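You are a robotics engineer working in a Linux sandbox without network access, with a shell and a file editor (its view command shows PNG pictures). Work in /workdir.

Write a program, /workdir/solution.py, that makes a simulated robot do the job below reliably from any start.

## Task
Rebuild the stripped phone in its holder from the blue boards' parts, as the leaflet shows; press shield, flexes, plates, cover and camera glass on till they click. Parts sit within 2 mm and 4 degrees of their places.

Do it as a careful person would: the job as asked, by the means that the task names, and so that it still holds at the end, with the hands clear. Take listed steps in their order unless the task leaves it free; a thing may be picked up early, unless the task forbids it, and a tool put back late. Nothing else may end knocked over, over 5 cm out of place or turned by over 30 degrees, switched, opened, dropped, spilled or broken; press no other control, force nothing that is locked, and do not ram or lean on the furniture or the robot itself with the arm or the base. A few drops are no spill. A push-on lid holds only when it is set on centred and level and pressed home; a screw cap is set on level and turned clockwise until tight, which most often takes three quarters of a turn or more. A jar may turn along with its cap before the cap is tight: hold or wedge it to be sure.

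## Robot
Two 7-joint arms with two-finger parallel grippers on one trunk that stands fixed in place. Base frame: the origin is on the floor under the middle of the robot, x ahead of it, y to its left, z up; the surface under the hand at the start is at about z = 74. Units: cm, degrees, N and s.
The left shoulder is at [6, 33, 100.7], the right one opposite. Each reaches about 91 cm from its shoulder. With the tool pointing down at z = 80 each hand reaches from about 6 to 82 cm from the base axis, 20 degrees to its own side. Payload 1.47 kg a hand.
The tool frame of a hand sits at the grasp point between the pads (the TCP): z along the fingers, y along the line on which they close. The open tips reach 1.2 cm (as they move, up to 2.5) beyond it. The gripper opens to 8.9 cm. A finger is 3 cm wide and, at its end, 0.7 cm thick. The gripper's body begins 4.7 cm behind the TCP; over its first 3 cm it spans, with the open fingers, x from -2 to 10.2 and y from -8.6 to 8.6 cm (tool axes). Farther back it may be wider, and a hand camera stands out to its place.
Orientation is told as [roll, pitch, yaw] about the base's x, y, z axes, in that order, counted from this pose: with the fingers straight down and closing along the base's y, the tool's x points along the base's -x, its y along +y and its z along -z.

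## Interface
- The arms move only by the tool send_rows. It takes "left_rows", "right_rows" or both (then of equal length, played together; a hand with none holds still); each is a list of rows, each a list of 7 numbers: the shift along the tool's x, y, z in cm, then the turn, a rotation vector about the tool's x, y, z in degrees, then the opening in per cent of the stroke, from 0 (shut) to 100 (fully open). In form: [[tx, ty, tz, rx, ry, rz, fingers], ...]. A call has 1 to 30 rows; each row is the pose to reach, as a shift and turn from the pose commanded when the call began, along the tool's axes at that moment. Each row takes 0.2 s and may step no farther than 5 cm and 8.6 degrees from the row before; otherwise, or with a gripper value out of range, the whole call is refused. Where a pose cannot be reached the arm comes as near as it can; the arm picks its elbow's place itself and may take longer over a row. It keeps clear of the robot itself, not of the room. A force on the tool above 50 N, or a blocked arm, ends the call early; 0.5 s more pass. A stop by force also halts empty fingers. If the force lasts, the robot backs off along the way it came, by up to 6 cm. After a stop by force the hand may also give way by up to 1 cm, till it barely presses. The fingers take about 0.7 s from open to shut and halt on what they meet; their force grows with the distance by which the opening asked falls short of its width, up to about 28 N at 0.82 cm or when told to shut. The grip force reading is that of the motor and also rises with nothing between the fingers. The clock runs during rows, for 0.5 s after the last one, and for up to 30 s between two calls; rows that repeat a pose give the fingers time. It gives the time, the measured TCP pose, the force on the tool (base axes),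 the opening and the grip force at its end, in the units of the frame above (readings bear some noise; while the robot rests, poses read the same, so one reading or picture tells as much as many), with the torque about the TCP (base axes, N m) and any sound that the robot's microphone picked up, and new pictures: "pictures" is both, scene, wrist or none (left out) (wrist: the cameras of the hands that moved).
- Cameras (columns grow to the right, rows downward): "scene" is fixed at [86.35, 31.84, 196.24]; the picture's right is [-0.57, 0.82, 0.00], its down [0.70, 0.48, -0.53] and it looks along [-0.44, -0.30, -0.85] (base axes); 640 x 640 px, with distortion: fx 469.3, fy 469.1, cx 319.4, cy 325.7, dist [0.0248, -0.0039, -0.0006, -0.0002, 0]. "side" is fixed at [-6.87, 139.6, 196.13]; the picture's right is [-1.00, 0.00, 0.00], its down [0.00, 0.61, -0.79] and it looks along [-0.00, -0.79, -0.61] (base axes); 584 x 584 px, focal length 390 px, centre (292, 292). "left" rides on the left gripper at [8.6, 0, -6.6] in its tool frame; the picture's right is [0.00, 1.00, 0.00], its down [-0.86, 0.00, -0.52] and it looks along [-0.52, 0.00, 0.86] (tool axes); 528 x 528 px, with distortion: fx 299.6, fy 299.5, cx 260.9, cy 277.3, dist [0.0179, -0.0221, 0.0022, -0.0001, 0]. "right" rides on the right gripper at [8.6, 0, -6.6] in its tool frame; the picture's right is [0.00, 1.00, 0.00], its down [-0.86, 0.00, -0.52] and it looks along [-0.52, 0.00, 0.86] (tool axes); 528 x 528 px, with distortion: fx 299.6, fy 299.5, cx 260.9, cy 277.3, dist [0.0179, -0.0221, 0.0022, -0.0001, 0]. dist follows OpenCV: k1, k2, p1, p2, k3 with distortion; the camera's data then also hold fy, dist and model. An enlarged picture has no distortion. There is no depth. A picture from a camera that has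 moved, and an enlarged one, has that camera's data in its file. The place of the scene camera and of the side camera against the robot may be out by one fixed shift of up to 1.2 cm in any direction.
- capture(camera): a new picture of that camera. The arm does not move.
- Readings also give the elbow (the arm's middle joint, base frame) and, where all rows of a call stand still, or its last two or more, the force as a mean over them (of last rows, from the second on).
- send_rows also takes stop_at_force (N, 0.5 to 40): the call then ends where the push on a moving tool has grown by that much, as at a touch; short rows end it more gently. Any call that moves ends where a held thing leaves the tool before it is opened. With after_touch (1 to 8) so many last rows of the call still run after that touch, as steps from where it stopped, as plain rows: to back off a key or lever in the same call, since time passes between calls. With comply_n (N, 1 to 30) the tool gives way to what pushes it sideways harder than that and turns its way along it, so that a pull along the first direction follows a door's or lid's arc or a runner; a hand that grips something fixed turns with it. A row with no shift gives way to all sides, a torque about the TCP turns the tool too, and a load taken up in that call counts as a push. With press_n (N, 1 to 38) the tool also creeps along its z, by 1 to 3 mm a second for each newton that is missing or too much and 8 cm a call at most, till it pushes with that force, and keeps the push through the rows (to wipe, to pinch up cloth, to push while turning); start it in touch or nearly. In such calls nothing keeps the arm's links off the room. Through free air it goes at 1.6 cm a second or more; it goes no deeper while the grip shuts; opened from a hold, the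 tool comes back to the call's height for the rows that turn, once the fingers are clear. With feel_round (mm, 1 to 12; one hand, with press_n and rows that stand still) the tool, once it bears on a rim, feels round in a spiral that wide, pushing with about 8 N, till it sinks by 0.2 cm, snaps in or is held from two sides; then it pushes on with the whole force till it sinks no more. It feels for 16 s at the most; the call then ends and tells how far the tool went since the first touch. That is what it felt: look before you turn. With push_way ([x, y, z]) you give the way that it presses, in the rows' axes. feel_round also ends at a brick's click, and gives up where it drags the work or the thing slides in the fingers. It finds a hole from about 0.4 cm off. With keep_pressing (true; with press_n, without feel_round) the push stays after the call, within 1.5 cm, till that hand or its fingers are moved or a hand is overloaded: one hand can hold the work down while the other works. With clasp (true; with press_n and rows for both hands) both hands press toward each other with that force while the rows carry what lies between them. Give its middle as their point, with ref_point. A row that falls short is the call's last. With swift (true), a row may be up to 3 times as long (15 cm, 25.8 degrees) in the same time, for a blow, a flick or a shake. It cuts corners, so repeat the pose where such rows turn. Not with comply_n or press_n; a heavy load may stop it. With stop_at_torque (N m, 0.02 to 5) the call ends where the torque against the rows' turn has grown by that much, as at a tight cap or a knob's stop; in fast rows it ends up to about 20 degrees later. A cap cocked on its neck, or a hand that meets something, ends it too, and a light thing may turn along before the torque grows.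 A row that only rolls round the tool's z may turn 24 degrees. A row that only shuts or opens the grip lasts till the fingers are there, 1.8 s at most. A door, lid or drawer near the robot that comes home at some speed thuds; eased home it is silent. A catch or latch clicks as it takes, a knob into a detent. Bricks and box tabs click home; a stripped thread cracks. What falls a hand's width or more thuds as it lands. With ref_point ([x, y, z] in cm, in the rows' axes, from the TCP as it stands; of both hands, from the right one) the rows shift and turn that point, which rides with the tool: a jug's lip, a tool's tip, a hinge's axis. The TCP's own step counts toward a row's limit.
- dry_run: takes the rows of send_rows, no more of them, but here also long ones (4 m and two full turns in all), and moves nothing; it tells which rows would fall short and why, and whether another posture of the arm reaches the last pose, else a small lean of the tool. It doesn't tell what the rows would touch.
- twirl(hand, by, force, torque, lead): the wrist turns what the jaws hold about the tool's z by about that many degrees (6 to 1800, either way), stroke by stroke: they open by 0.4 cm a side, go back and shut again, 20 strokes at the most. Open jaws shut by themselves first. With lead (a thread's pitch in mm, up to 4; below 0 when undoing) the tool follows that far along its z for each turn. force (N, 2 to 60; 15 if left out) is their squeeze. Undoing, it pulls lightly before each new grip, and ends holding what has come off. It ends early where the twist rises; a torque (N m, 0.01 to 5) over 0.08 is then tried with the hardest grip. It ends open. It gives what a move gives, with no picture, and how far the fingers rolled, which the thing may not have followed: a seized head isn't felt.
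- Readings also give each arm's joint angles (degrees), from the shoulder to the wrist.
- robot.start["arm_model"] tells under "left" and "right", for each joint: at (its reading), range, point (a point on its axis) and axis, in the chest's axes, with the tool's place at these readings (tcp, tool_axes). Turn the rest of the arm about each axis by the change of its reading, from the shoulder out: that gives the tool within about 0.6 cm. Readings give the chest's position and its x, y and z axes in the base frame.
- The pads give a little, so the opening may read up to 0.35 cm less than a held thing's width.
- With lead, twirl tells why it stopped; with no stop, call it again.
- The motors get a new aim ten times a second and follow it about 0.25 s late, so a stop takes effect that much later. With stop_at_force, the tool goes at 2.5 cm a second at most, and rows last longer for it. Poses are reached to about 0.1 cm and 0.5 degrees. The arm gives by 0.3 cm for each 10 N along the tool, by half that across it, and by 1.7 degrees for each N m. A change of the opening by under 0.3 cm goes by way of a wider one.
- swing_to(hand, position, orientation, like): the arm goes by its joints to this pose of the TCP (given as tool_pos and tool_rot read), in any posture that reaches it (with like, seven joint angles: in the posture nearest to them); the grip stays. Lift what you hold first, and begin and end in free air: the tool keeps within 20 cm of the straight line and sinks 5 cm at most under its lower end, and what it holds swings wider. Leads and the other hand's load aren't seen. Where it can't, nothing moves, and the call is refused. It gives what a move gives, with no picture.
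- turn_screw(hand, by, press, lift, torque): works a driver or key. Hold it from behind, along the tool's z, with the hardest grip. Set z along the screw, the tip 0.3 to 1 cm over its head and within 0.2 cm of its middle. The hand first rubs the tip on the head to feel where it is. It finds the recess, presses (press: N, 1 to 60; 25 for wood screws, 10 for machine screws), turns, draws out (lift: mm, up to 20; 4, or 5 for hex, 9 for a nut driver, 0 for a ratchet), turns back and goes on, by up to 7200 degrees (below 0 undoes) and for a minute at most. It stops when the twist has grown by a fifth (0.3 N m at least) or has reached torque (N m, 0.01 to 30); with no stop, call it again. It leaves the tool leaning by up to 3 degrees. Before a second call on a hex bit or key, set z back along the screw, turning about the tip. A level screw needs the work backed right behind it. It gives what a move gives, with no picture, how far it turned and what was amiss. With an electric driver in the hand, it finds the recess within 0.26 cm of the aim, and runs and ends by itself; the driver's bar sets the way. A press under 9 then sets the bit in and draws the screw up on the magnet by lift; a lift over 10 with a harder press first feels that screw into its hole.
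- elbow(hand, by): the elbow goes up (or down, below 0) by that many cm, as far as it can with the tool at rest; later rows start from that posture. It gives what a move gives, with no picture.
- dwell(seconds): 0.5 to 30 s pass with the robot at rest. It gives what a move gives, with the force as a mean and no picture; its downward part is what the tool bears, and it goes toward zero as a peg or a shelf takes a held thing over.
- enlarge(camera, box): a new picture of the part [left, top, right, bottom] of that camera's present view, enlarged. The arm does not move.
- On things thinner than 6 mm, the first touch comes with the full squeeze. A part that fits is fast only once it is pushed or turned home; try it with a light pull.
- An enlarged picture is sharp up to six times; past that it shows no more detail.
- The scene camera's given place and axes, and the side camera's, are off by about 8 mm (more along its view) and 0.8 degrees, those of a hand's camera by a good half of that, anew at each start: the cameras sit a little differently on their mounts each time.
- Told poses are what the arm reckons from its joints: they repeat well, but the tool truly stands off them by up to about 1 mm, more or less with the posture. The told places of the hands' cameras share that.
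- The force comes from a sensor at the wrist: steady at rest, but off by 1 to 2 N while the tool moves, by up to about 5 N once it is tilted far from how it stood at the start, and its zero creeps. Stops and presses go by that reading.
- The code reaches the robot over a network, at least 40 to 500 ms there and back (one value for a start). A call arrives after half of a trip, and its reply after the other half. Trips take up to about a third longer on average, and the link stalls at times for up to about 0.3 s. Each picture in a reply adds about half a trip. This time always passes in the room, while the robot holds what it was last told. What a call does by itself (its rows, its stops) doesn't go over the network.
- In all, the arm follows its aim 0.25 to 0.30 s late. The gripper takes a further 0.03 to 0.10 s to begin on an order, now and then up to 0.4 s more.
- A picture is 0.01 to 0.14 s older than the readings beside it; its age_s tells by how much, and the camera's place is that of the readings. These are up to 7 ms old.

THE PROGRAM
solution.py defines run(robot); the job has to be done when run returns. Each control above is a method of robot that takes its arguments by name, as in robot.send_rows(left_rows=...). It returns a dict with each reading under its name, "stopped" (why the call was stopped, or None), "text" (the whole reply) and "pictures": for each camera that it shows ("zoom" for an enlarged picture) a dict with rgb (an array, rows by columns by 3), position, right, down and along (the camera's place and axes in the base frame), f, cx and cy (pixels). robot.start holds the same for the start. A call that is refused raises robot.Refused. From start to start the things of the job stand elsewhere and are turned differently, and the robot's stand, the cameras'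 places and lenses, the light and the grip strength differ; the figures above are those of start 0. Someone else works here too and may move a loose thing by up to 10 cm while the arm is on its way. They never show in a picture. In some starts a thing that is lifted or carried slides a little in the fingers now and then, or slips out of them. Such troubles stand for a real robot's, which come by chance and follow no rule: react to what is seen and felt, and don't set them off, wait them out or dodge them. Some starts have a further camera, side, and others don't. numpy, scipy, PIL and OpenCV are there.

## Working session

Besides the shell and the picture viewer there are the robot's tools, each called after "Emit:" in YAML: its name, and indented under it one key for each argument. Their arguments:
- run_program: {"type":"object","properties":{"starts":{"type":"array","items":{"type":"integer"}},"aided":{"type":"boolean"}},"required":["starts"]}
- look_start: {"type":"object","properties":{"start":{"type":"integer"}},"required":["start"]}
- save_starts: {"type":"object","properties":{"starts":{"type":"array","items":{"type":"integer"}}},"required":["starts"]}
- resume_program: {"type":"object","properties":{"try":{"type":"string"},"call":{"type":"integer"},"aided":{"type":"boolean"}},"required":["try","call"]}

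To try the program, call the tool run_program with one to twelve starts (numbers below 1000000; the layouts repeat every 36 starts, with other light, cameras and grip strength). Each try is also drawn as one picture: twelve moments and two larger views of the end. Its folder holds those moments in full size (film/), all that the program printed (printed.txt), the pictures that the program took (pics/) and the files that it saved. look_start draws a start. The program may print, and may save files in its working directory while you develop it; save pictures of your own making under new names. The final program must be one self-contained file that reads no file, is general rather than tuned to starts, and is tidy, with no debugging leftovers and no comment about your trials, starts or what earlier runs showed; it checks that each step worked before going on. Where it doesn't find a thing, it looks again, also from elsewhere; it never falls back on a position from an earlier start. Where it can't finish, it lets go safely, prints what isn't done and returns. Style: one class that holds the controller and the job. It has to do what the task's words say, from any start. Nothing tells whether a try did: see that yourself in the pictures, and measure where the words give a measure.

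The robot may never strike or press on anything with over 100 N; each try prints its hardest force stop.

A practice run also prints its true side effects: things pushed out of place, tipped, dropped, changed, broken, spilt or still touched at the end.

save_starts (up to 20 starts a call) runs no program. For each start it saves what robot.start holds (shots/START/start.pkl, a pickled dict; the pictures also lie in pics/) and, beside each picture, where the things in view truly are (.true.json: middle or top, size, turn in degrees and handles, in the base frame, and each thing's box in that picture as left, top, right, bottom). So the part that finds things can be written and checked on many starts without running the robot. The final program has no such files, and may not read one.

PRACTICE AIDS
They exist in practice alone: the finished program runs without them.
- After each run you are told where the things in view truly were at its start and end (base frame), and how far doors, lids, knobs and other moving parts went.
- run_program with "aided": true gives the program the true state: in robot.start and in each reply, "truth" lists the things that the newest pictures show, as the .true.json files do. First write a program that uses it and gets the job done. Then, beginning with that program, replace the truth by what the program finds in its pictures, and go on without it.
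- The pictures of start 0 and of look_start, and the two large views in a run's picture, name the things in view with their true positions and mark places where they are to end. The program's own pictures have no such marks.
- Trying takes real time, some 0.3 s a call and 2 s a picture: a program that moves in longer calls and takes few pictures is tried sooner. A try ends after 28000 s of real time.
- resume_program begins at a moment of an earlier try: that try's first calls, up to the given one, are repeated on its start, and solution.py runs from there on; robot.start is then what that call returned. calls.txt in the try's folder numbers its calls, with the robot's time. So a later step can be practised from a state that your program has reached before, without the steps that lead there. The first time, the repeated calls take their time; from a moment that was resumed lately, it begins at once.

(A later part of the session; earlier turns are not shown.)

Emit:
run_program:
  starts: [64,65,66,67,68,69,70,71,72,73,74,75]

```text
start 64: the program ran to its end; ended at 518 s after 369 calls; force stops 0; side effects: none; picture: runs/028_start64/film.png
truly, at the start (base frame, cm): green main board middle [71.9, 23.6, 75.5], turned -88.0 degrees; blue dock board middle [56.4, -9.7, 75.5], turned -101.0 degrees; ear speaker middle [64.4, 24.5, 75.5], turned -88.0 degrees; front camera middle [64.5, 20.3, 75.6], turned -88.0 degrees; main camera middle [64.7, 16.1, 75.7], turned -88.0 degrees; wide camera middle [68.6, 16.3, 75.7], turned -88.0 degrees; speaker box middle [55.3, -15.0, 75.6], turned -101.0 degrees; coin motor middle [54.5, -19.3, 75.5], turned -101.0 degrees; headphone jack middle [53.7, -23.3, 75.6], turned -101.0 degrees; slim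 battery middle [62.0, -12.3, 75.5], turned -101.0 degrees; charging coil middle [59.3, -22.1, 75.4], turned -101.0 degrees; chip shield middle [73.0, 17.6, 75.3], turned -88.0 degrees; long flex middle [67.4, -14.6, 75.2], turned -101.0 degrees; battery flex middle [64.1, -23.7, 75.2], turned -101.0 degrees; board cover plate middle [78.9, 23.1, 75.4], turned -88.0 degrees; dock cover plate middle [80.2, 17.3, 75.4], turned -88.0 degrees
truly, at the end (base frame, cm): green main board middle [73.7, 7.4, 75.8], turned -90.0 degrees; blue dock board middle [56.4, -9.7, 75.5], turned -101.0 degrees; ear speaker middle [64.4, 24.5, 75.5], turned -88.0 degrees; front camera middle [64.5, 20.3, 75.6], turned -88.0 degrees; main camera middle [64.7, 16.1, 75.7], turned -88.0 degrees; wide camera middle [68.6, 16.3, 75.7], turned -88.0 degrees; speaker box middle [55.3, -15.0, 75.6], turned -101.0 degrees; coin motor middle [54.5, -19.3, 75.5], turned -101.0 degrees; headphone jack middle [53.7, -23.3, 75.6], turned -101.0 degrees; slim battery middle [62.0, -12.3, 75.5], turned -101.0 degrees; charging coil middle [59.3, -22.1, 75.4], turned -101.0 degrees; chip shield middle [73.0, 17.6, 75.3], turned -88.0 degrees; long flex middle [67.4, -14.6, 75.2], turned -101.0 degrees; battery flex middle [64.1, -23.7, 75.2], turned -101.0 degrees; board cover plate middle [78.9, 23.1, 75.4], turned -88.0 degrees; dock cover plate middle [80.2, 17.3, 75.4], turned -88.0 degrees
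Stopped: the main board does not go home
Not fitted: main board, dock board, front camera, ear speaker, wide camera, main camera, coin motor, headphone jack, speaker box, battery, chip shield, charging coil, battery flex, long flex, dock plate, board plate, back cover, camera glass

start 65: the program ran to its end; ended at 663 s after 509 calls; force stops 0; side effects: none; picture: runs/028_start65/film.png
truly, at the start (base frame, cm): green main board middle [64.9, 24.9, 75.5], turned -83.0 degrees; blue dock board middle [64.5, -10.1, 75.5], turned -104.0 degrees; ear speaker middle [57.4, 25.2, 75.5], turned -83.0 degrees; front camera middle [57.9, 21.0, 75.6], turned -83.0 degrees; main camera middle [58.4, 16.9, 75.7], turned -83.0 degrees; wide camera middle [62.2, 17.3, 75.7], turned -83.0 degrees; speaker box middle [63.2, -15.3, 75.6], turned -104.0 degrees; coin motor middle [62.2, -19.6, 75.5], turned -104.0 degrees; headphone jack middle [61.2, -23.5, 75.6], turned -104.0 degrees; slim battery middle [70.0, -12.9, 75.5], turned -104.0 degrees; charging coil middle [66.9, -22.6, 75.4], turned -104.0 degrees; chip shield middle [66.5, 19.0, 75.3], turned -83.0 degrees; long flex middle [75.2, -15.4, 75.2], turned -104.0 degrees; battery flex middle [71.6, -24.4, 75.2], turned -104.0 degrees; board cover plate middle [72.0, 24.9, 75.4], turned -83.0 degrees; dock cover plate middle [73.7, 19.3, 75.4], turned -83.0 degrees
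truly, at the end (base frame, cm): green main board middle [73.7, 7.3, 75.8], turned -90.0 degrees; blue dock board middle [74.5, -1.7, 75.9], turned -90.0 degrees; ear speaker middle [74.3, 9.5, 75.9], turned -91.0 degrees; front camera middle [72.5, 9.5, 75.9], turned -90.0 degrees; main camera middle [76.5, 9.2, 76.0], turned -90.0 degrees; wide camera middle [76.4, 7.8, 76.0], turned -90.0 degrees; slim battery middle [74.1, 2.7, 75.9], turned -90.0 degrees; charging coil middle [73.0, 2.0, 76.2], turned -90.0 degrees; chip shield middle [73.7, 7.8, 76.0], turned -91.0 degrees; long flex middle [74.8, 2.7, 76.0], turned -90.0 degrees; board cover plate middle [73.8, 8.0, 76.4], turned -90.0 degrees; dock cover plate middle [74.5, -1.8, 76.4], turned -89.0 degrees; purple back cover middle [74.5, 3.5, 76.1], turned -90.0 degrees; camera glass middle [76.4, 8.5, 76.7], turned -89.0 degrees; fingerprint reader middle [64.2, 37.3, 75.5], turned -90.0 degrees; stop sleeve middle [68.5, 35.1, 75.3], turned -90.0 degrees
The phone is rebuilt.

start 66: the program ran to its end; ended at 605 s after 478 calls; force stops 0; side effects: none; picture: runs/028_start66/film.png
truly, at the start (base frame, cm): green main board middle [67.4, 29.2, 75.5], turned -84.0 degrees; blue dock board middle [60.4, -5.1, 75.5], turned -112.0 degrees; ear speaker middle [59.8, 29.6, 75.5], turned -84.0 degrees; front camera middle [60.3, 25.4, 75.6], turned -84.0 degrees; main camera middle [60.7, 21.3, 75.7], turned -84.0 degrees; wide camera middle [64.6, 21.6, 75.7], turned -84.0 degrees; speaker box middle [58.4, -10.1, 75.6], turned -112.0 degrees; coin motor middle [56.8, -14.2, 75.5], turned -112.0 degrees; headphone jack middle [55.4, -17.9, 75.6], turned -112.0 degrees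; slim battery middle [65.5, -8.6, 75.5], turned -112.0 degrees; charging coil middle [61.1, -17.8, 75.4], turned -112.0 degrees; chip shield middle [68.8, 23.3, 75.3], turned -84.0 degrees; long flex middle [70.4, -11.8, 75.2], turned -112.0 degrees; battery flex middle [65.5, -20.2, 75.2], turned -112.0 degrees; board cover plate middle [74.5, 29.1, 75.4], turned -84.0 degrees; dock cover plate middle [76.0, 23.4, 75.4], turned -84.0 degrees
truly, at the end (base frame, cm): green main board middle [73.7, 12.3, 75.8], turned -90.0 degrees; blue dock board middle [74.5, 3.2, 75.9], turned -91.0 degrees; ear speaker middle [74.3, 14.4, 75.9], turned -90.0 degrees; front camera middle [72.4, 14.4, 75.9], turned -90.0 degrees; main camera middle [76.4, 14.2, 76.0], turned -90.0 degrees; wide camera middle [76.5, 12.7, 76.0], turned -90.0 degrees; speaker box middle [72.5, 3.2, 75.9], turned -90.0 degrees; slim battery middle [74.1, 7.6, 75.9], turned -90.0 degrees; charging coil middle [73.1, 6.8, 76.2], turned -90.0 degrees; chip shield middle [73.7, 12.8, 76.0], turned -90.0 degrees; long flex middle [74.8, 7.7, 76.0], turned -90.0 degrees; board cover plate middle [73.7, 12.9, 76.4], turned -90.0 degrees; dock cover plate middle [74.5, 3.2, 76.4], turned -91.0 degrees; purple back cover middle [74.5, 8.5, 76.1], turned -90.0 degrees; camera glass middle [76.4, 13.4, 76.7], turned -88.0 degrees; fingerprint reader middle [64.2, 42.3, 75.5], turned -90.0 degrees
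The phone is rebuilt.

start 67: the program ran to its end; ended at 573 s after 470 calls; force stops 0; side effects: none; picture: runs/028_start67/film.png
truly, at the start (base frame, cm): green main board middle [65.3, 31.3, 75.5], turned -88.0 degrees; blue dock board middle [52.7, -9.7, 75.5], turned -98.0 degrees; ear speaker middle [57.7, 32.2, 75.5], turned -88.0 degrees; front camera middle [57.9, 28.0, 75.6], turned -88.0 degrees; main camera middle [58.1, 23.8, 75.7], turned -88.0 degrees; wide camera middle [62.0, 23.9, 75.7], turned -88.0 degrees; speaker box middle [52.0, -15.0, 75.6], turned -98.0 degrees; coin motor middle [51.4, -19.4, 75.5], turned -98.0 degrees; headphone jack middle [50.8, -23.4, 75.6], turned -98.0 degrees; slim battery middle [58.4, -11.9, 75.5], turned -98.0 degrees; charging coil middle [56.4, -21.9, 75.4], turned -98.0 degrees; chip shield middle [66.3, 25.3, 75.3], turned -88.0 degrees; long flex middle [63.9, -13.9, 75.2], turned -98.0 degrees; battery flex middle [61.2, -23.2, 75.2], turned -98.0 degrees; board cover plate middle [72.3, 30.7, 75.4], turned -88.0 degrees; dock cover plate middle [73.5, 25.0, 75.4], turned -88.0 degrees
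truly, at the end (base frame, cm): green main board middle [68.7, 12.3, 75.8], turned -90.0 degrees; blue dock board middle [69.5, 3.3, 75.9], turned -90.0 degrees; ear speaker middle [69.3, 14.4, 75.9], turned -90.0 degrees; main camera middle [71.4, 14.2, 76.0], turned -90.0 degrees; wide camera middle [71.4, 12.7, 76.0], turned -90.0 degrees; speaker box middle [67.5, 3.2, 75.9], turned -90.0 degrees; slim battery middle [69.1, 7.7, 75.9], turned -90.0 degrees; chip shield middle [68.7, 12.8, 76.0], turned -90.0 degrees; long flex middle [69.8, 7.7, 76.0], turned -90.0 degrees; board cover plate middle [68.7, 12.9, 76.4], turned -90.0 degrees; dock cover plate middle [69.5, 3.2, 76.4], turned -90.0 degrees; purple back cover middle [69.5, 8.5, 76.1], turned -90.0 degrees; camera glass middle [71.4, 13.5, 76.7], turned -90.0 degrees; fingerprint reader middle [59.2, 42.3, 75.5], turned -90.0 degrees; stop sleeve middle [63.5, 40.1, 75.3], turned -90.0 degrees; large blue parts board middle [63.2, -17.8, 75.0], turned -98.0 degrees
The phone is rebuilt.

start 68: the program ran to its end; ended at 559 s after 483 calls; force stops 0; side effects: none; picture: runs/028_start68/film.png
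truly, at the start (base frame, cm): green main board middle [66.3, 29.6, 75.5], turned -84.0 degrees; blue dock board middle [54.7, -11.4, 75.5], turned -89.0 degrees; ear speaker middle [58.7, 30.0, 75.5], turned -84.0 degrees; front camera middle [59.2, 25.9, 75.6], turned -84.0 degrees; main camera middle [59.6, 21.7, 75.7], turned -84.0 degrees; wide camera middle [63.5, 22.1, 75.7], turned -84.0 degrees; speaker box middle [54.8, -16.8, 75.6], turned -89.0 degrees; coin motor middle [54.8, -21.2, 75.5], turned -89.0 degrees; headphone jack middle [54.9, -25.2, 75.6], turned -89.0 degrees; slim battery middle [60.7, -12.7, 75.5], turned -89.0 degrees; charging coil middle [60.2, -22.9, 75.4], turned -89.0 degrees; chip shield middle [67.7, 23.8, 75.3], turned -84.0 degrees; long flex middle [66.4, -13.8, 75.2], turned -89.0 degrees; battery flex middle [65.2, -23.4, 75.2], turned -89.0 degrees; board cover plate middle [73.4, 29.6, 75.4], turned -84.0 degrees; dock cover plate middle [75.0, 23.9, 75.4], turned -84.0 degrees
truly, at the end (base frame, cm): green main board middle [68.8, 12.4, 75.8], turned -90.0 degrees; blue dock board middle [69.5, 3.3, 75.9], turned -90.0 degrees; ear speaker middle [69.4, 14.5, 75.9], turned -90.0 degrees; front camera middle [67.5, 14.5, 75.9], turned -90.0 degrees; main camera middle [71.5, 14.3, 76.0], turned -90.0 degrees; wide camera middle [71.5, 12.7, 76.0], turned -90.0 degrees; slim battery middle [69.2, 7.7, 75.9], turned -90.0 degrees; chip shield middle [68.8, 12.9, 76.0], turned -91.0 degrees; long flex middle [69.8, 7.7, 76.0], turned -90.0 degrees; board cover plate middle [68.8, 13.0, 76.4], turned -90.0 degrees; dock cover plate middle [69.5, 3.2, 76.4], turned -90.0 degrees; purple back cover middle [69.5,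 8.5, 76.1], turned -90.0 degrees; camera glass middle [71.4, 13.5, 76.7], turned -89.0 degrees; fingerprint reader middle [59.2, 42.3, 75.5], turned -90.0 degrees; stop sleeve middle [63.5, 40.1, 75.3], turned -90.0 degrees; thumb nut middle [68.2, 39.5, 75.2], turned -90.0 degrees
The phone is rebuilt.

start 69: the program ran to its end; ended at 726 s after 487 calls; force stops 0; side effects: none; picture: runs/028_start69/film.png
truly, at the start (base frame, cm): green main board middle [65.7, 31.2, 75.5], turned -86.0 degrees; blue dock board middle [57.4, -11.0, 75.5], turned -97.0 degrees; ear speaker middle [58.2, 31.8, 75.5], turned -86.0 degrees; front camera middle [58.5, 27.7, 75.6], turned -86.0 degrees; main camera middle [58.8, 23.5, 75.7], turned -86.0 degrees; wide camera middle [62.7, 23.8, 75.7], turned -86.0 degrees; speaker box middle [56.8, -16.3, 75.6], turned -97.0 degrees; coin motor middle [56.3, -20.7, 75.5], turned -97.0 degrees; headphone jack middle [55.8, -24.7, 75.6], turned -97.0 degrees; slim battery middle [63.2, -13.1, 75.5], turned -97.0 degrees; charging coil middle [61.3, -23.1, 75.4], turned -97.0 degrees; chip shield middle [67.0, 25.3, 75.3], turned -86.0 degrees; long flex middle [68.7, -14.9, 75.2], turned -97.0 degrees; battery flex middle [66.2, -24.3, 75.2], turned -97.0 degrees; board cover plate middle [72.8, 30.9, 75.4], turned -86.0 degrees; dock cover plate middle [74.2, 25.2, 75.4], turned -86.0 degrees
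truly, at the end (base frame, cm): green main board middle [68.7, 12.3, 75.8], turned -90.0 degrees; blue dock board middle [69.5, 3.2, 75.9], turned -90.0 degrees; ear speaker middle [69.2, 14.4, 75.9], turned -90.0 degrees; main camera middle [71.4, 14.2, 76.0], turned -90.0 degrees; wide camera middle [71.4, 12.8, 76.0], turned -90.0 degrees; slim battery middle [69.1, 7.7, 75.9], turned -90.0 degrees; charging coil middle [68.1, 6.8, 76.2], turned -89.0 degrees; chip shield middle [68.6, 12.8, 76.0], turned -92.0 degrees; long flex middle [69.8, 7.7, 76.0], turned -90.0 degrees; board cover plate middle [68.7, 12.9, 76.4], turned -89.0 degrees; dock cover plate middle [69.5, 3.2, 76.4], turned -90.0 degrees; purple back cover middle [69.5, 8.5, 76.1], turned -90.0 degrees; camera glass middle [71.4, 13.5, 76.7], turned -90.0 degrees; fingerprint reader middle [59.2, 42.3, 75.5], turned -90.0 degrees; stop sleeve middle [63.5, 40.1, 75.3], turned -90.0 degrees; thumb nut middle [68.2, 39.5, 75.2], turned -90.0 degrees
The phone is rebuilt.

start 70: the program ran to its end; ended at 605 s after 486 calls; force stops 0; side effects: none; picture: runs/028_start70/film.png
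truly, at the start (base frame, cm): green main board middle [63.3, 20.2, 75.5], turned -83.0 degrees; blue dock board middle [55.6, -19.7, 75.5], turned -88.0 degrees; ear speaker middle [55.7, 20.5, 75.5], turned -83.0 degrees; front camera middle [56.2, 16.3, 75.6], turned -83.0 degrees; main camera middle [56.7, 12.2, 75.7], turned -83.0 degrees; wide camera middle [60.5, 12.6, 75.7], turned -83.0 degrees; speaker box middle [55.8, -25.1, 75.6], turned -88.0 degrees; coin motor middle [56.0, -29.5, 75.5], turned -88.0 degrees; headphone jack middle [56.2, -33.5, 75.6], turned -88.0 degrees; slim battery middle [61.7, -20.8, 75.5], turned -88.0 degrees; charging coil middle [61.4, -31.1, 75.4], turned -88.0 degrees; chip shield middle [64.8, 14.3, 75.3], turned -83.0 degrees; long flex middle [67.4, -21.8, 75.2], turned -88.0 degrees; battery flex middle [66.4, -31.4, 75.2], turned -88.0 degrees; board cover plate middle [70.3, 20.2, 75.4], turned -83.0 degrees; dock cover plate middle [72.0, 14.6, 75.4], turned -83.0 degrees
truly, at the end (base frame, cm): green main board middle [68.7, 2.3, 75.8], turned -90.0 degrees; ear speaker middle [69.3, 4.4, 75.9], turned -90.0 degrees; front camera middle [67.5, 4.4, 75.9], turned -90.0 degrees; main camera middle [71.5, 4.2, 76.0], turned -90.0 degrees; wide camera middle [71.5, 2.7, 76.0], turned -90.0 degrees; slim battery middle [69.2, -2.4, 75.9], turned -90.0 degrees; chip shield middle [68.7, 2.8, 76.0], turned -92.0 degrees; board cover plate middle [68.8, 2.9, 76.4], turned -89.0 degrees; dock cover plate middle [69.5, -6.8, 76.4], turned -89.0 degrees; purple back cover middle [69.5, -1.5, 76.1], turned -90.0 degrees; camera glass middle [71.4, 3.4, 76.7], turned -89.0 degrees; fingerprint reader middle [59.2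, 32.3, 75.5], turned -90.0 degrees; earpiece middle [59.2, 37.3, 75.5], turned -90.0 degrees; stop sleeve middle [63.5, 30.1, 75.3], turned -90.0 degrees; stop sleeve middle [63.5, 34.9, 75.3], turned -90.0 degrees; selfie camera middle [59.2, 42.3, 75.5], turned -90.0 degrees
The phone is rebuilt.

start 71: the program ran to its end; ended at 641 s after 482 calls; force stops 0; side effects: none; picture: runs/028_start71/film.png
truly, at the start (base frame, cm): green main board middle [60.1, 29.8, 75.5], turned -86.0 degrees; blue dock board middle [48.8, -9.3, 75.5], turned -86.0 degrees; ear speaker middle [52.6, 30.5, 75.5], turned -86.0 degrees; front camera middle [52.9, 26.3, 75.6], turned -86.0 degrees; main camera middle [53.1, 22.1, 75.7], turned -86.0 degrees; wide camera middle [57.0, 22.4, 75.7], turned -86.0 degrees; speaker box middle [49.2, -14.7, 75.6], turned -86.0 degrees; coin motor middle [49.5, -19.1, 75.5], turned -86.0 degrees; headphone jack middle [49.7, -23.1, 75.6], turned -86.0 degrees; slim battery middle [54.9, -10.3, 75.5], turned -86.0 degrees; charging coil middle [54.9, -20.5, 75.4], turned -86.0 degrees; chip shield middle [61.3, 23.9, 75.3], turned -86.0 degrees; long flex middle [60.6, -11.1, 75.2], turned -86.0 degrees; battery flex middle [59.9, -20.8, 75.2], turned -86.0 degrees; board cover plate middle [67.2, 29.5, 75.4], turned -86.0 degrees; dock cover plate middle [68.6, 23.8, 75.4], turned -86.0 degrees
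truly, at the end (base frame, cm): green main board middle [68.7, 12.4, 75.8], turned -90.0 degrees; blue dock board middle [69.5, 3.3, 75.9], turned -90.0 degrees; main camera middle [71.4, 14.2, 76.0], turned -90.0 degrees; wide camera middle [71.4, 12.8, 76.0], turned -90.0 degrees; speaker box middle [67.5, 3.3, 75.9], turned -90.0 degrees; slim battery middle [69.1, 7.7, 75.9], turned -90.0 degrees; charging coil middle [68.1, 6.8, 76.2], turned -90.0 degrees; chip shield middle [68.7, 12.9, 76.0], turned -90.0 degrees; long flex middle [69.8, 7.7, 76.0], turned -90.0 degrees; board cover plate middle [68.7, 13.0, 76.4], turned -89.0 degrees; dock cover plate middle [69.5, 3.2, 76.4], turned -90.0 degrees; purple back cover middle [69.5, 8.5, 76.1], turned -90.0 degrees; camera glass middle [71.4, 13.5, 76.7], turned -87.0 degrees; small blue parts board middle [64.3, 27.1, 74.6], turned -86.0 degrees; fingerprint reader middle [59.2, 42.3, 75.5], turned -90.0 degrees; stop sleeve middle [63.5, 40.1, 75.3], turned -90.0 degrees
The phone is rebuilt.

start 72: the program ran to its end; ended at 615 s after 493 calls; force stops 0; side effects: none; picture: runs/028_start72/film.png
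truly, at the start (base frame, cm): green main board middle [60.7, 19.8, 75.5], turned -83.0 degrees; blue dock board middle [62.3, -21.3, 75.5], turned -78.0 degrees; ear speaker middle [53.1, 20.0, 75.5], turned -83.0 degrees; front camera middle [53.6, 15.9, 75.6], turned -83.0 degrees; main camera middle [54.1, 11.7, 75.7], turned -83.0 degrees; wide camera middle [58.0, 12.2, 75.7], turned -83.0 degrees; speaker box middle [63.4, -26.6, 75.6], turned -78.0 degrees; coin motor middle [64.2, -30.9, 75.5], turned -78.0 degrees; headphone jack middle [65.1, -34.8, 75.6], turned -78.0 degrees; slim battery middle [68.4, -21.4, 75.5], turned -78.0 degrees; charging coil middle [69.8, -31.5, 75.4], turned -78.0 degrees; chip shield middle [62.2, 13.9, 75.3], turned -83.0 degrees; long flex middle [74.2, -21.4, 75.2], turned -78.0 degrees; battery flex middle [74.8, -31.1, 75.2], turned -78.0 degrees; board cover plate middle [67.7, 19.8, 75.4], turned -83.0 degrees; dock cover plate middle [69.4, 14.2, 75.4], turned -83.0 degrees
truly, at the end (base frame, cm): green main board middle [73.7, 2.3, 75.8], turned -91.0 degrees; ear speaker middle [74.3, 4.4, 75.9], turned -88.0 degrees; front camera middle [72.5, 4.4, 75.9], turned -90.0 degrees; main camera middle [76.5, 4.3, 76.0], turned -90.0 degrees; wide camera middle [76.5, 2.7, 76.0], turned -90.0 degrees; slim battery middle [74.2, -2.3, 75.9], turned -90.0 degrees; chip shield middle [73.7, 2.8, 76.0], turned -92.0 degrees; board cover plate middle [73.8, 2.9, 76.4], turned -88.0 degrees; dock cover plate middle [74.5, -6.8, 76.4], turned -89.0 degrees; purple back cover middle [74.5, -1.5, 76.1], turned -90.0 degrees; camera glass middle [76.4, 3.5, 76.7], turned -89.0 degrees; fingerprint reader middle [64.2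, 32.3, 75.5], turned -90.0 degrees; earpiece middle [64.2, 37.3, 75.5], turned -90.0 degrees; stop sleeve middle [68.5, 30.1, 75.3], turned -90.0 degrees; stop sleeve middle [68.5, 34.9, 75.3], turned -90.0 degrees; selfie camera middle [64.2, 42.3, 75.5], turned -90.0 degrees
The phone is rebuilt.

start 73: the program ran to its end; ended at 602 s after 477 calls; force stops 0; side effects: none; picture: runs/028_start73/film.png
truly, at the start (base frame, cm): green main board middle [66.5, 30.6, 75.5], turned -85.0 degrees; blue dock board middle [58.2, -6.2, 75.5], turned -116.0 degrees; ear speaker middle [58.9, 31.2, 75.5], turned -85.0 degrees; front camera middle [59.3, 27.0, 75.6], turned -85.0 degrees; main camera middle [59.6, 22.8, 75.7], turned -85.0 degrees; wide camera middle [63.5, 23.1, 75.7], turned -85.0 degrees; speaker box middle [55.8, -11.1, 75.6], turned -116.0 degrees; coin motor middle [53.8, -15.0, 75.5], turned -116.0 degrees; headphone jack middle [52.1, -18.6, 75.6], turned -116.0 degrees; slim battery middle [63.0, -10.1, 75.5], turned -116.0 degrees; charging coil middle [57.8, -19.0, 75.4], turned -116.0 degrees; chip shield middle [67.8, 24.7, 75.3], turned -85.0 degrees; long flex middle [67.5, -13.8, 75.2], turned -116.0 degrees; battery flex middle [62.0, -21.7, 75.2], turned -116.0 degrees; board cover plate middle [73.6, 30.3, 75.4], turned -85.0 degrees; dock cover plate middle [75.0, 24.6, 75.4], turned -85.0 degrees
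truly, at the end (base frame, cm): green main board middle [68.7, 12.3, 75.8], turned -91.0 degrees; blue dock board middle [69.5, 3.2, 75.9], turned -91.0 degrees; ear speaker middle [69.2, 14.5, 75.9], turned -90.0 degrees; main camera middle [71.4, 14.2, 76.0], turned -90.0 degrees; wide camera middle [71.4, 12.8, 76.0], turned -90.0 degrees; speaker box middle [67.5, 3.2, 75.9], turned -90.0 degrees; slim battery middle [69.1, 7.7, 75.9], turned -90.0 degrees; chip shield middle [68.7, 12.8, 76.0], turned -90.0 degrees; long flex middle [69.8, 7.7, 76.0], turned -89.0 degrees; board cover plate middle [68.7, 12.9, 76.4], turned -90.0 degrees; dock cover plate middle [69.5, 3.2, 76.4], turned -90.0 degrees; purple back cover middle [69.5, 8.5, 76.1], turned -90.0 degrees; camera glass middle [71.4, 13.5, 76.7], turned -89.0 degrees; fingerprint reader middle [59.2, 42.3, 75.5], turned -90.0 degrees; stop sleeve middle [63.5, 40.1, 75.3], turned -90.0 degrees; thumb nut middle [68.2, 39.5, 75.2], turned -90.0 degrees
The phone is rebuilt.

start 74: the program ran to its end; ended at 696 s after 562 calls; force stops 0; side effects: none; picture: runs/028_start74/film.png
truly, at the start (base frame, cm): green main board middle [64.6, 31.4, 75.5], turned -89.0 degrees; blue dock board middle [59.8, -10.6, 75.5], turned -83.0 degrees; ear speaker middle [57.1, 32.5, 75.5], turned -89.0 degrees; front camera middle [57.1, 28.3, 75.6], turned -89.0 degrees; main camera middle [57.2, 24.1, 75.7], turned -89.0 degrees; wide camera middle [61.1, 24.1, 75.7], turned -89.0 degrees; speaker box middle [60.5, -16.0, 75.6], turned -83.0 degrees; coin motor middle [61.0, -20.4, 75.5], turned -83.0 degrees; headphone jack middle [61.5, -24.3, 75.6], turned -83.0 degrees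; slim battery middle [65.9, -11.3, 75.5], turned -83.0 degrees; charging coil middle [66.5, -21.5, 75.4], turned -83.0 degrees; chip shield middle [65.5, 25.4, 75.3], turned -89.0 degrees; long flex middle [71.7, -11.8, 75.2], turned -83.0 degrees; battery flex middle [71.5, -21.5, 75.2], turned -83.0 degrees; board cover plate middle [71.6, 30.7, 75.4], turned -89.0 degrees; dock cover plate middle [72.7, 24.9, 75.4], turned -89.0 degrees
truly, at the end (base frame, cm): green main board middle [73.7, 12.4, 75.8], turned -90.0 degrees; blue dock board middle [74.6, 3.3, 75.9], turned -90.0 degrees; ear speaker middle [74.3, 14.5, 75.9], turned -90.0 degrees; main camera middle [76.5, 14.3, 76.0], turned -90.0 degrees; wide camera middle [76.5, 12.8, 76.0], turned -90.0 degrees; slim battery middle [74.2, 7.7, 75.9], turned -90.0 degrees; chip shield middle [73.7, 12.9, 76.0], turned -90.0 degrees; long flex middle [74.8, 7.7, 76.0], turned -90.0 degrees; board cover plate middle [73.8, 13.0, 76.4], turned -89.0 degrees; dock cover plate middle [74.5, 3.2, 76.4], turned -90.0 degrees; purple back cover middle [74.5, 8.5, 76.1], turned -90.0 degrees; camera glass middle [76.4, 13.5, 76.7], turned -90.0 degrees; fingerprint reader middle [64.2, 42.3, 75.5], turned -90.0 degrees; small blue parts board middle [68.6, 28.5, 74.6], turned -89.0 degrees; stop sleeve middle [68.5, 40.1, 75.3], turned -90.0 degrees; earpiece middle [64.2, 47.3, 75.5], turned -90.0 degrees
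The phone is rebuilt.

start 75: the program ran to its end; ended at 624 s after 484 calls; force stops 0; side effects: none; picture: runs/028_start75/film.png
truly, at the start (base frame, cm): green main board middle [66.5, 30.5, 75.5], turned -92.0 degrees; blue dock board middle [55.1, -8.7, 75.5], turned -82.0 degrees; ear speaker middle [59.0, 32.0, 75.5], turned -92.0 degrees; front camera middle [58.9, 27.8, 75.6], turned -92.0 degrees; main camera middle [58.8, 23.6, 75.7], turned -92.0 degrees; wide camera middle [62.6, 23.4, 75.7], turned -92.0 degrees; speaker box middle [55.8, -14.1, 75.6], turned -82.0 degrees; coin motor middle [56.3, -18.4, 75.5], turned -82.0 degrees; headphone jack middle [56.9, -22.4, 75.6], turned -82.0 degrees; slim battery middle [61.2, -9.3, 75.5], turned -82.0 degrees; charging coil middle [61.8, -19.5, 75.4], turned -82.0 degrees; chip shield middle [67.1, 24.5, 75.3], turned -92.0 degrees; long flex middle [67.0, -9.7, 75.2], turned -82.0 degrees; battery flex middle [66.9, -19.4, 75.2], turned -82.0 degrees; board cover plate middle [73.4, 29.5, 75.4], turned -92.0 degrees; dock cover plate middle [74.3, 23.7, 75.4], turned -92.0 degrees
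truly, at the end (base frame, cm): green main board middle [68.8, 12.4, 75.8], turned -90.0 degrees; blue dock board middle [69.5, 3.3, 75.9], turned -90.0 degrees; ear speaker middle [69.4, 14.5, 75.9], turned -90.0 degrees; main camera middle [71.5, 14.3, 76.0], turned -90.0 degrees; wide camera middle [71.5, 12.8, 76.0], turned -90.0 degrees; speaker box middle [67.5, 3.3, 75.9], turned -90.0 degrees; slim battery middle [69.2, 7.8, 75.9], turned -90.0 degrees; chip shield middle [68.8, 12.9, 76.0], turned -90.0 degrees; long flex middle [69.8, 7.7, 76.0], turned -90.0 degrees; board cover plate middle [68.8, 13.0, 76.4], turned -88.0 degrees; dock cover plate middle [69.5, 3.2, 76.4], turned -89.0 degrees; purple back cover middle [69.5, 8.5, 76.1], turned -90.0 degrees; camera glass middle [71.5, 13.5, 76.7], turned -90.0 degrees; fingerprint reader middle [59.2, 42.3, 75.5], turned -90.0 degrees; stop sleeve middle [63.5, 40.1, 75.3], turned -90.0 degrees; thumb nut middle [68.2, 39.5, 75.2], turned -90.0 degrees
The phone is rebuilt.
```

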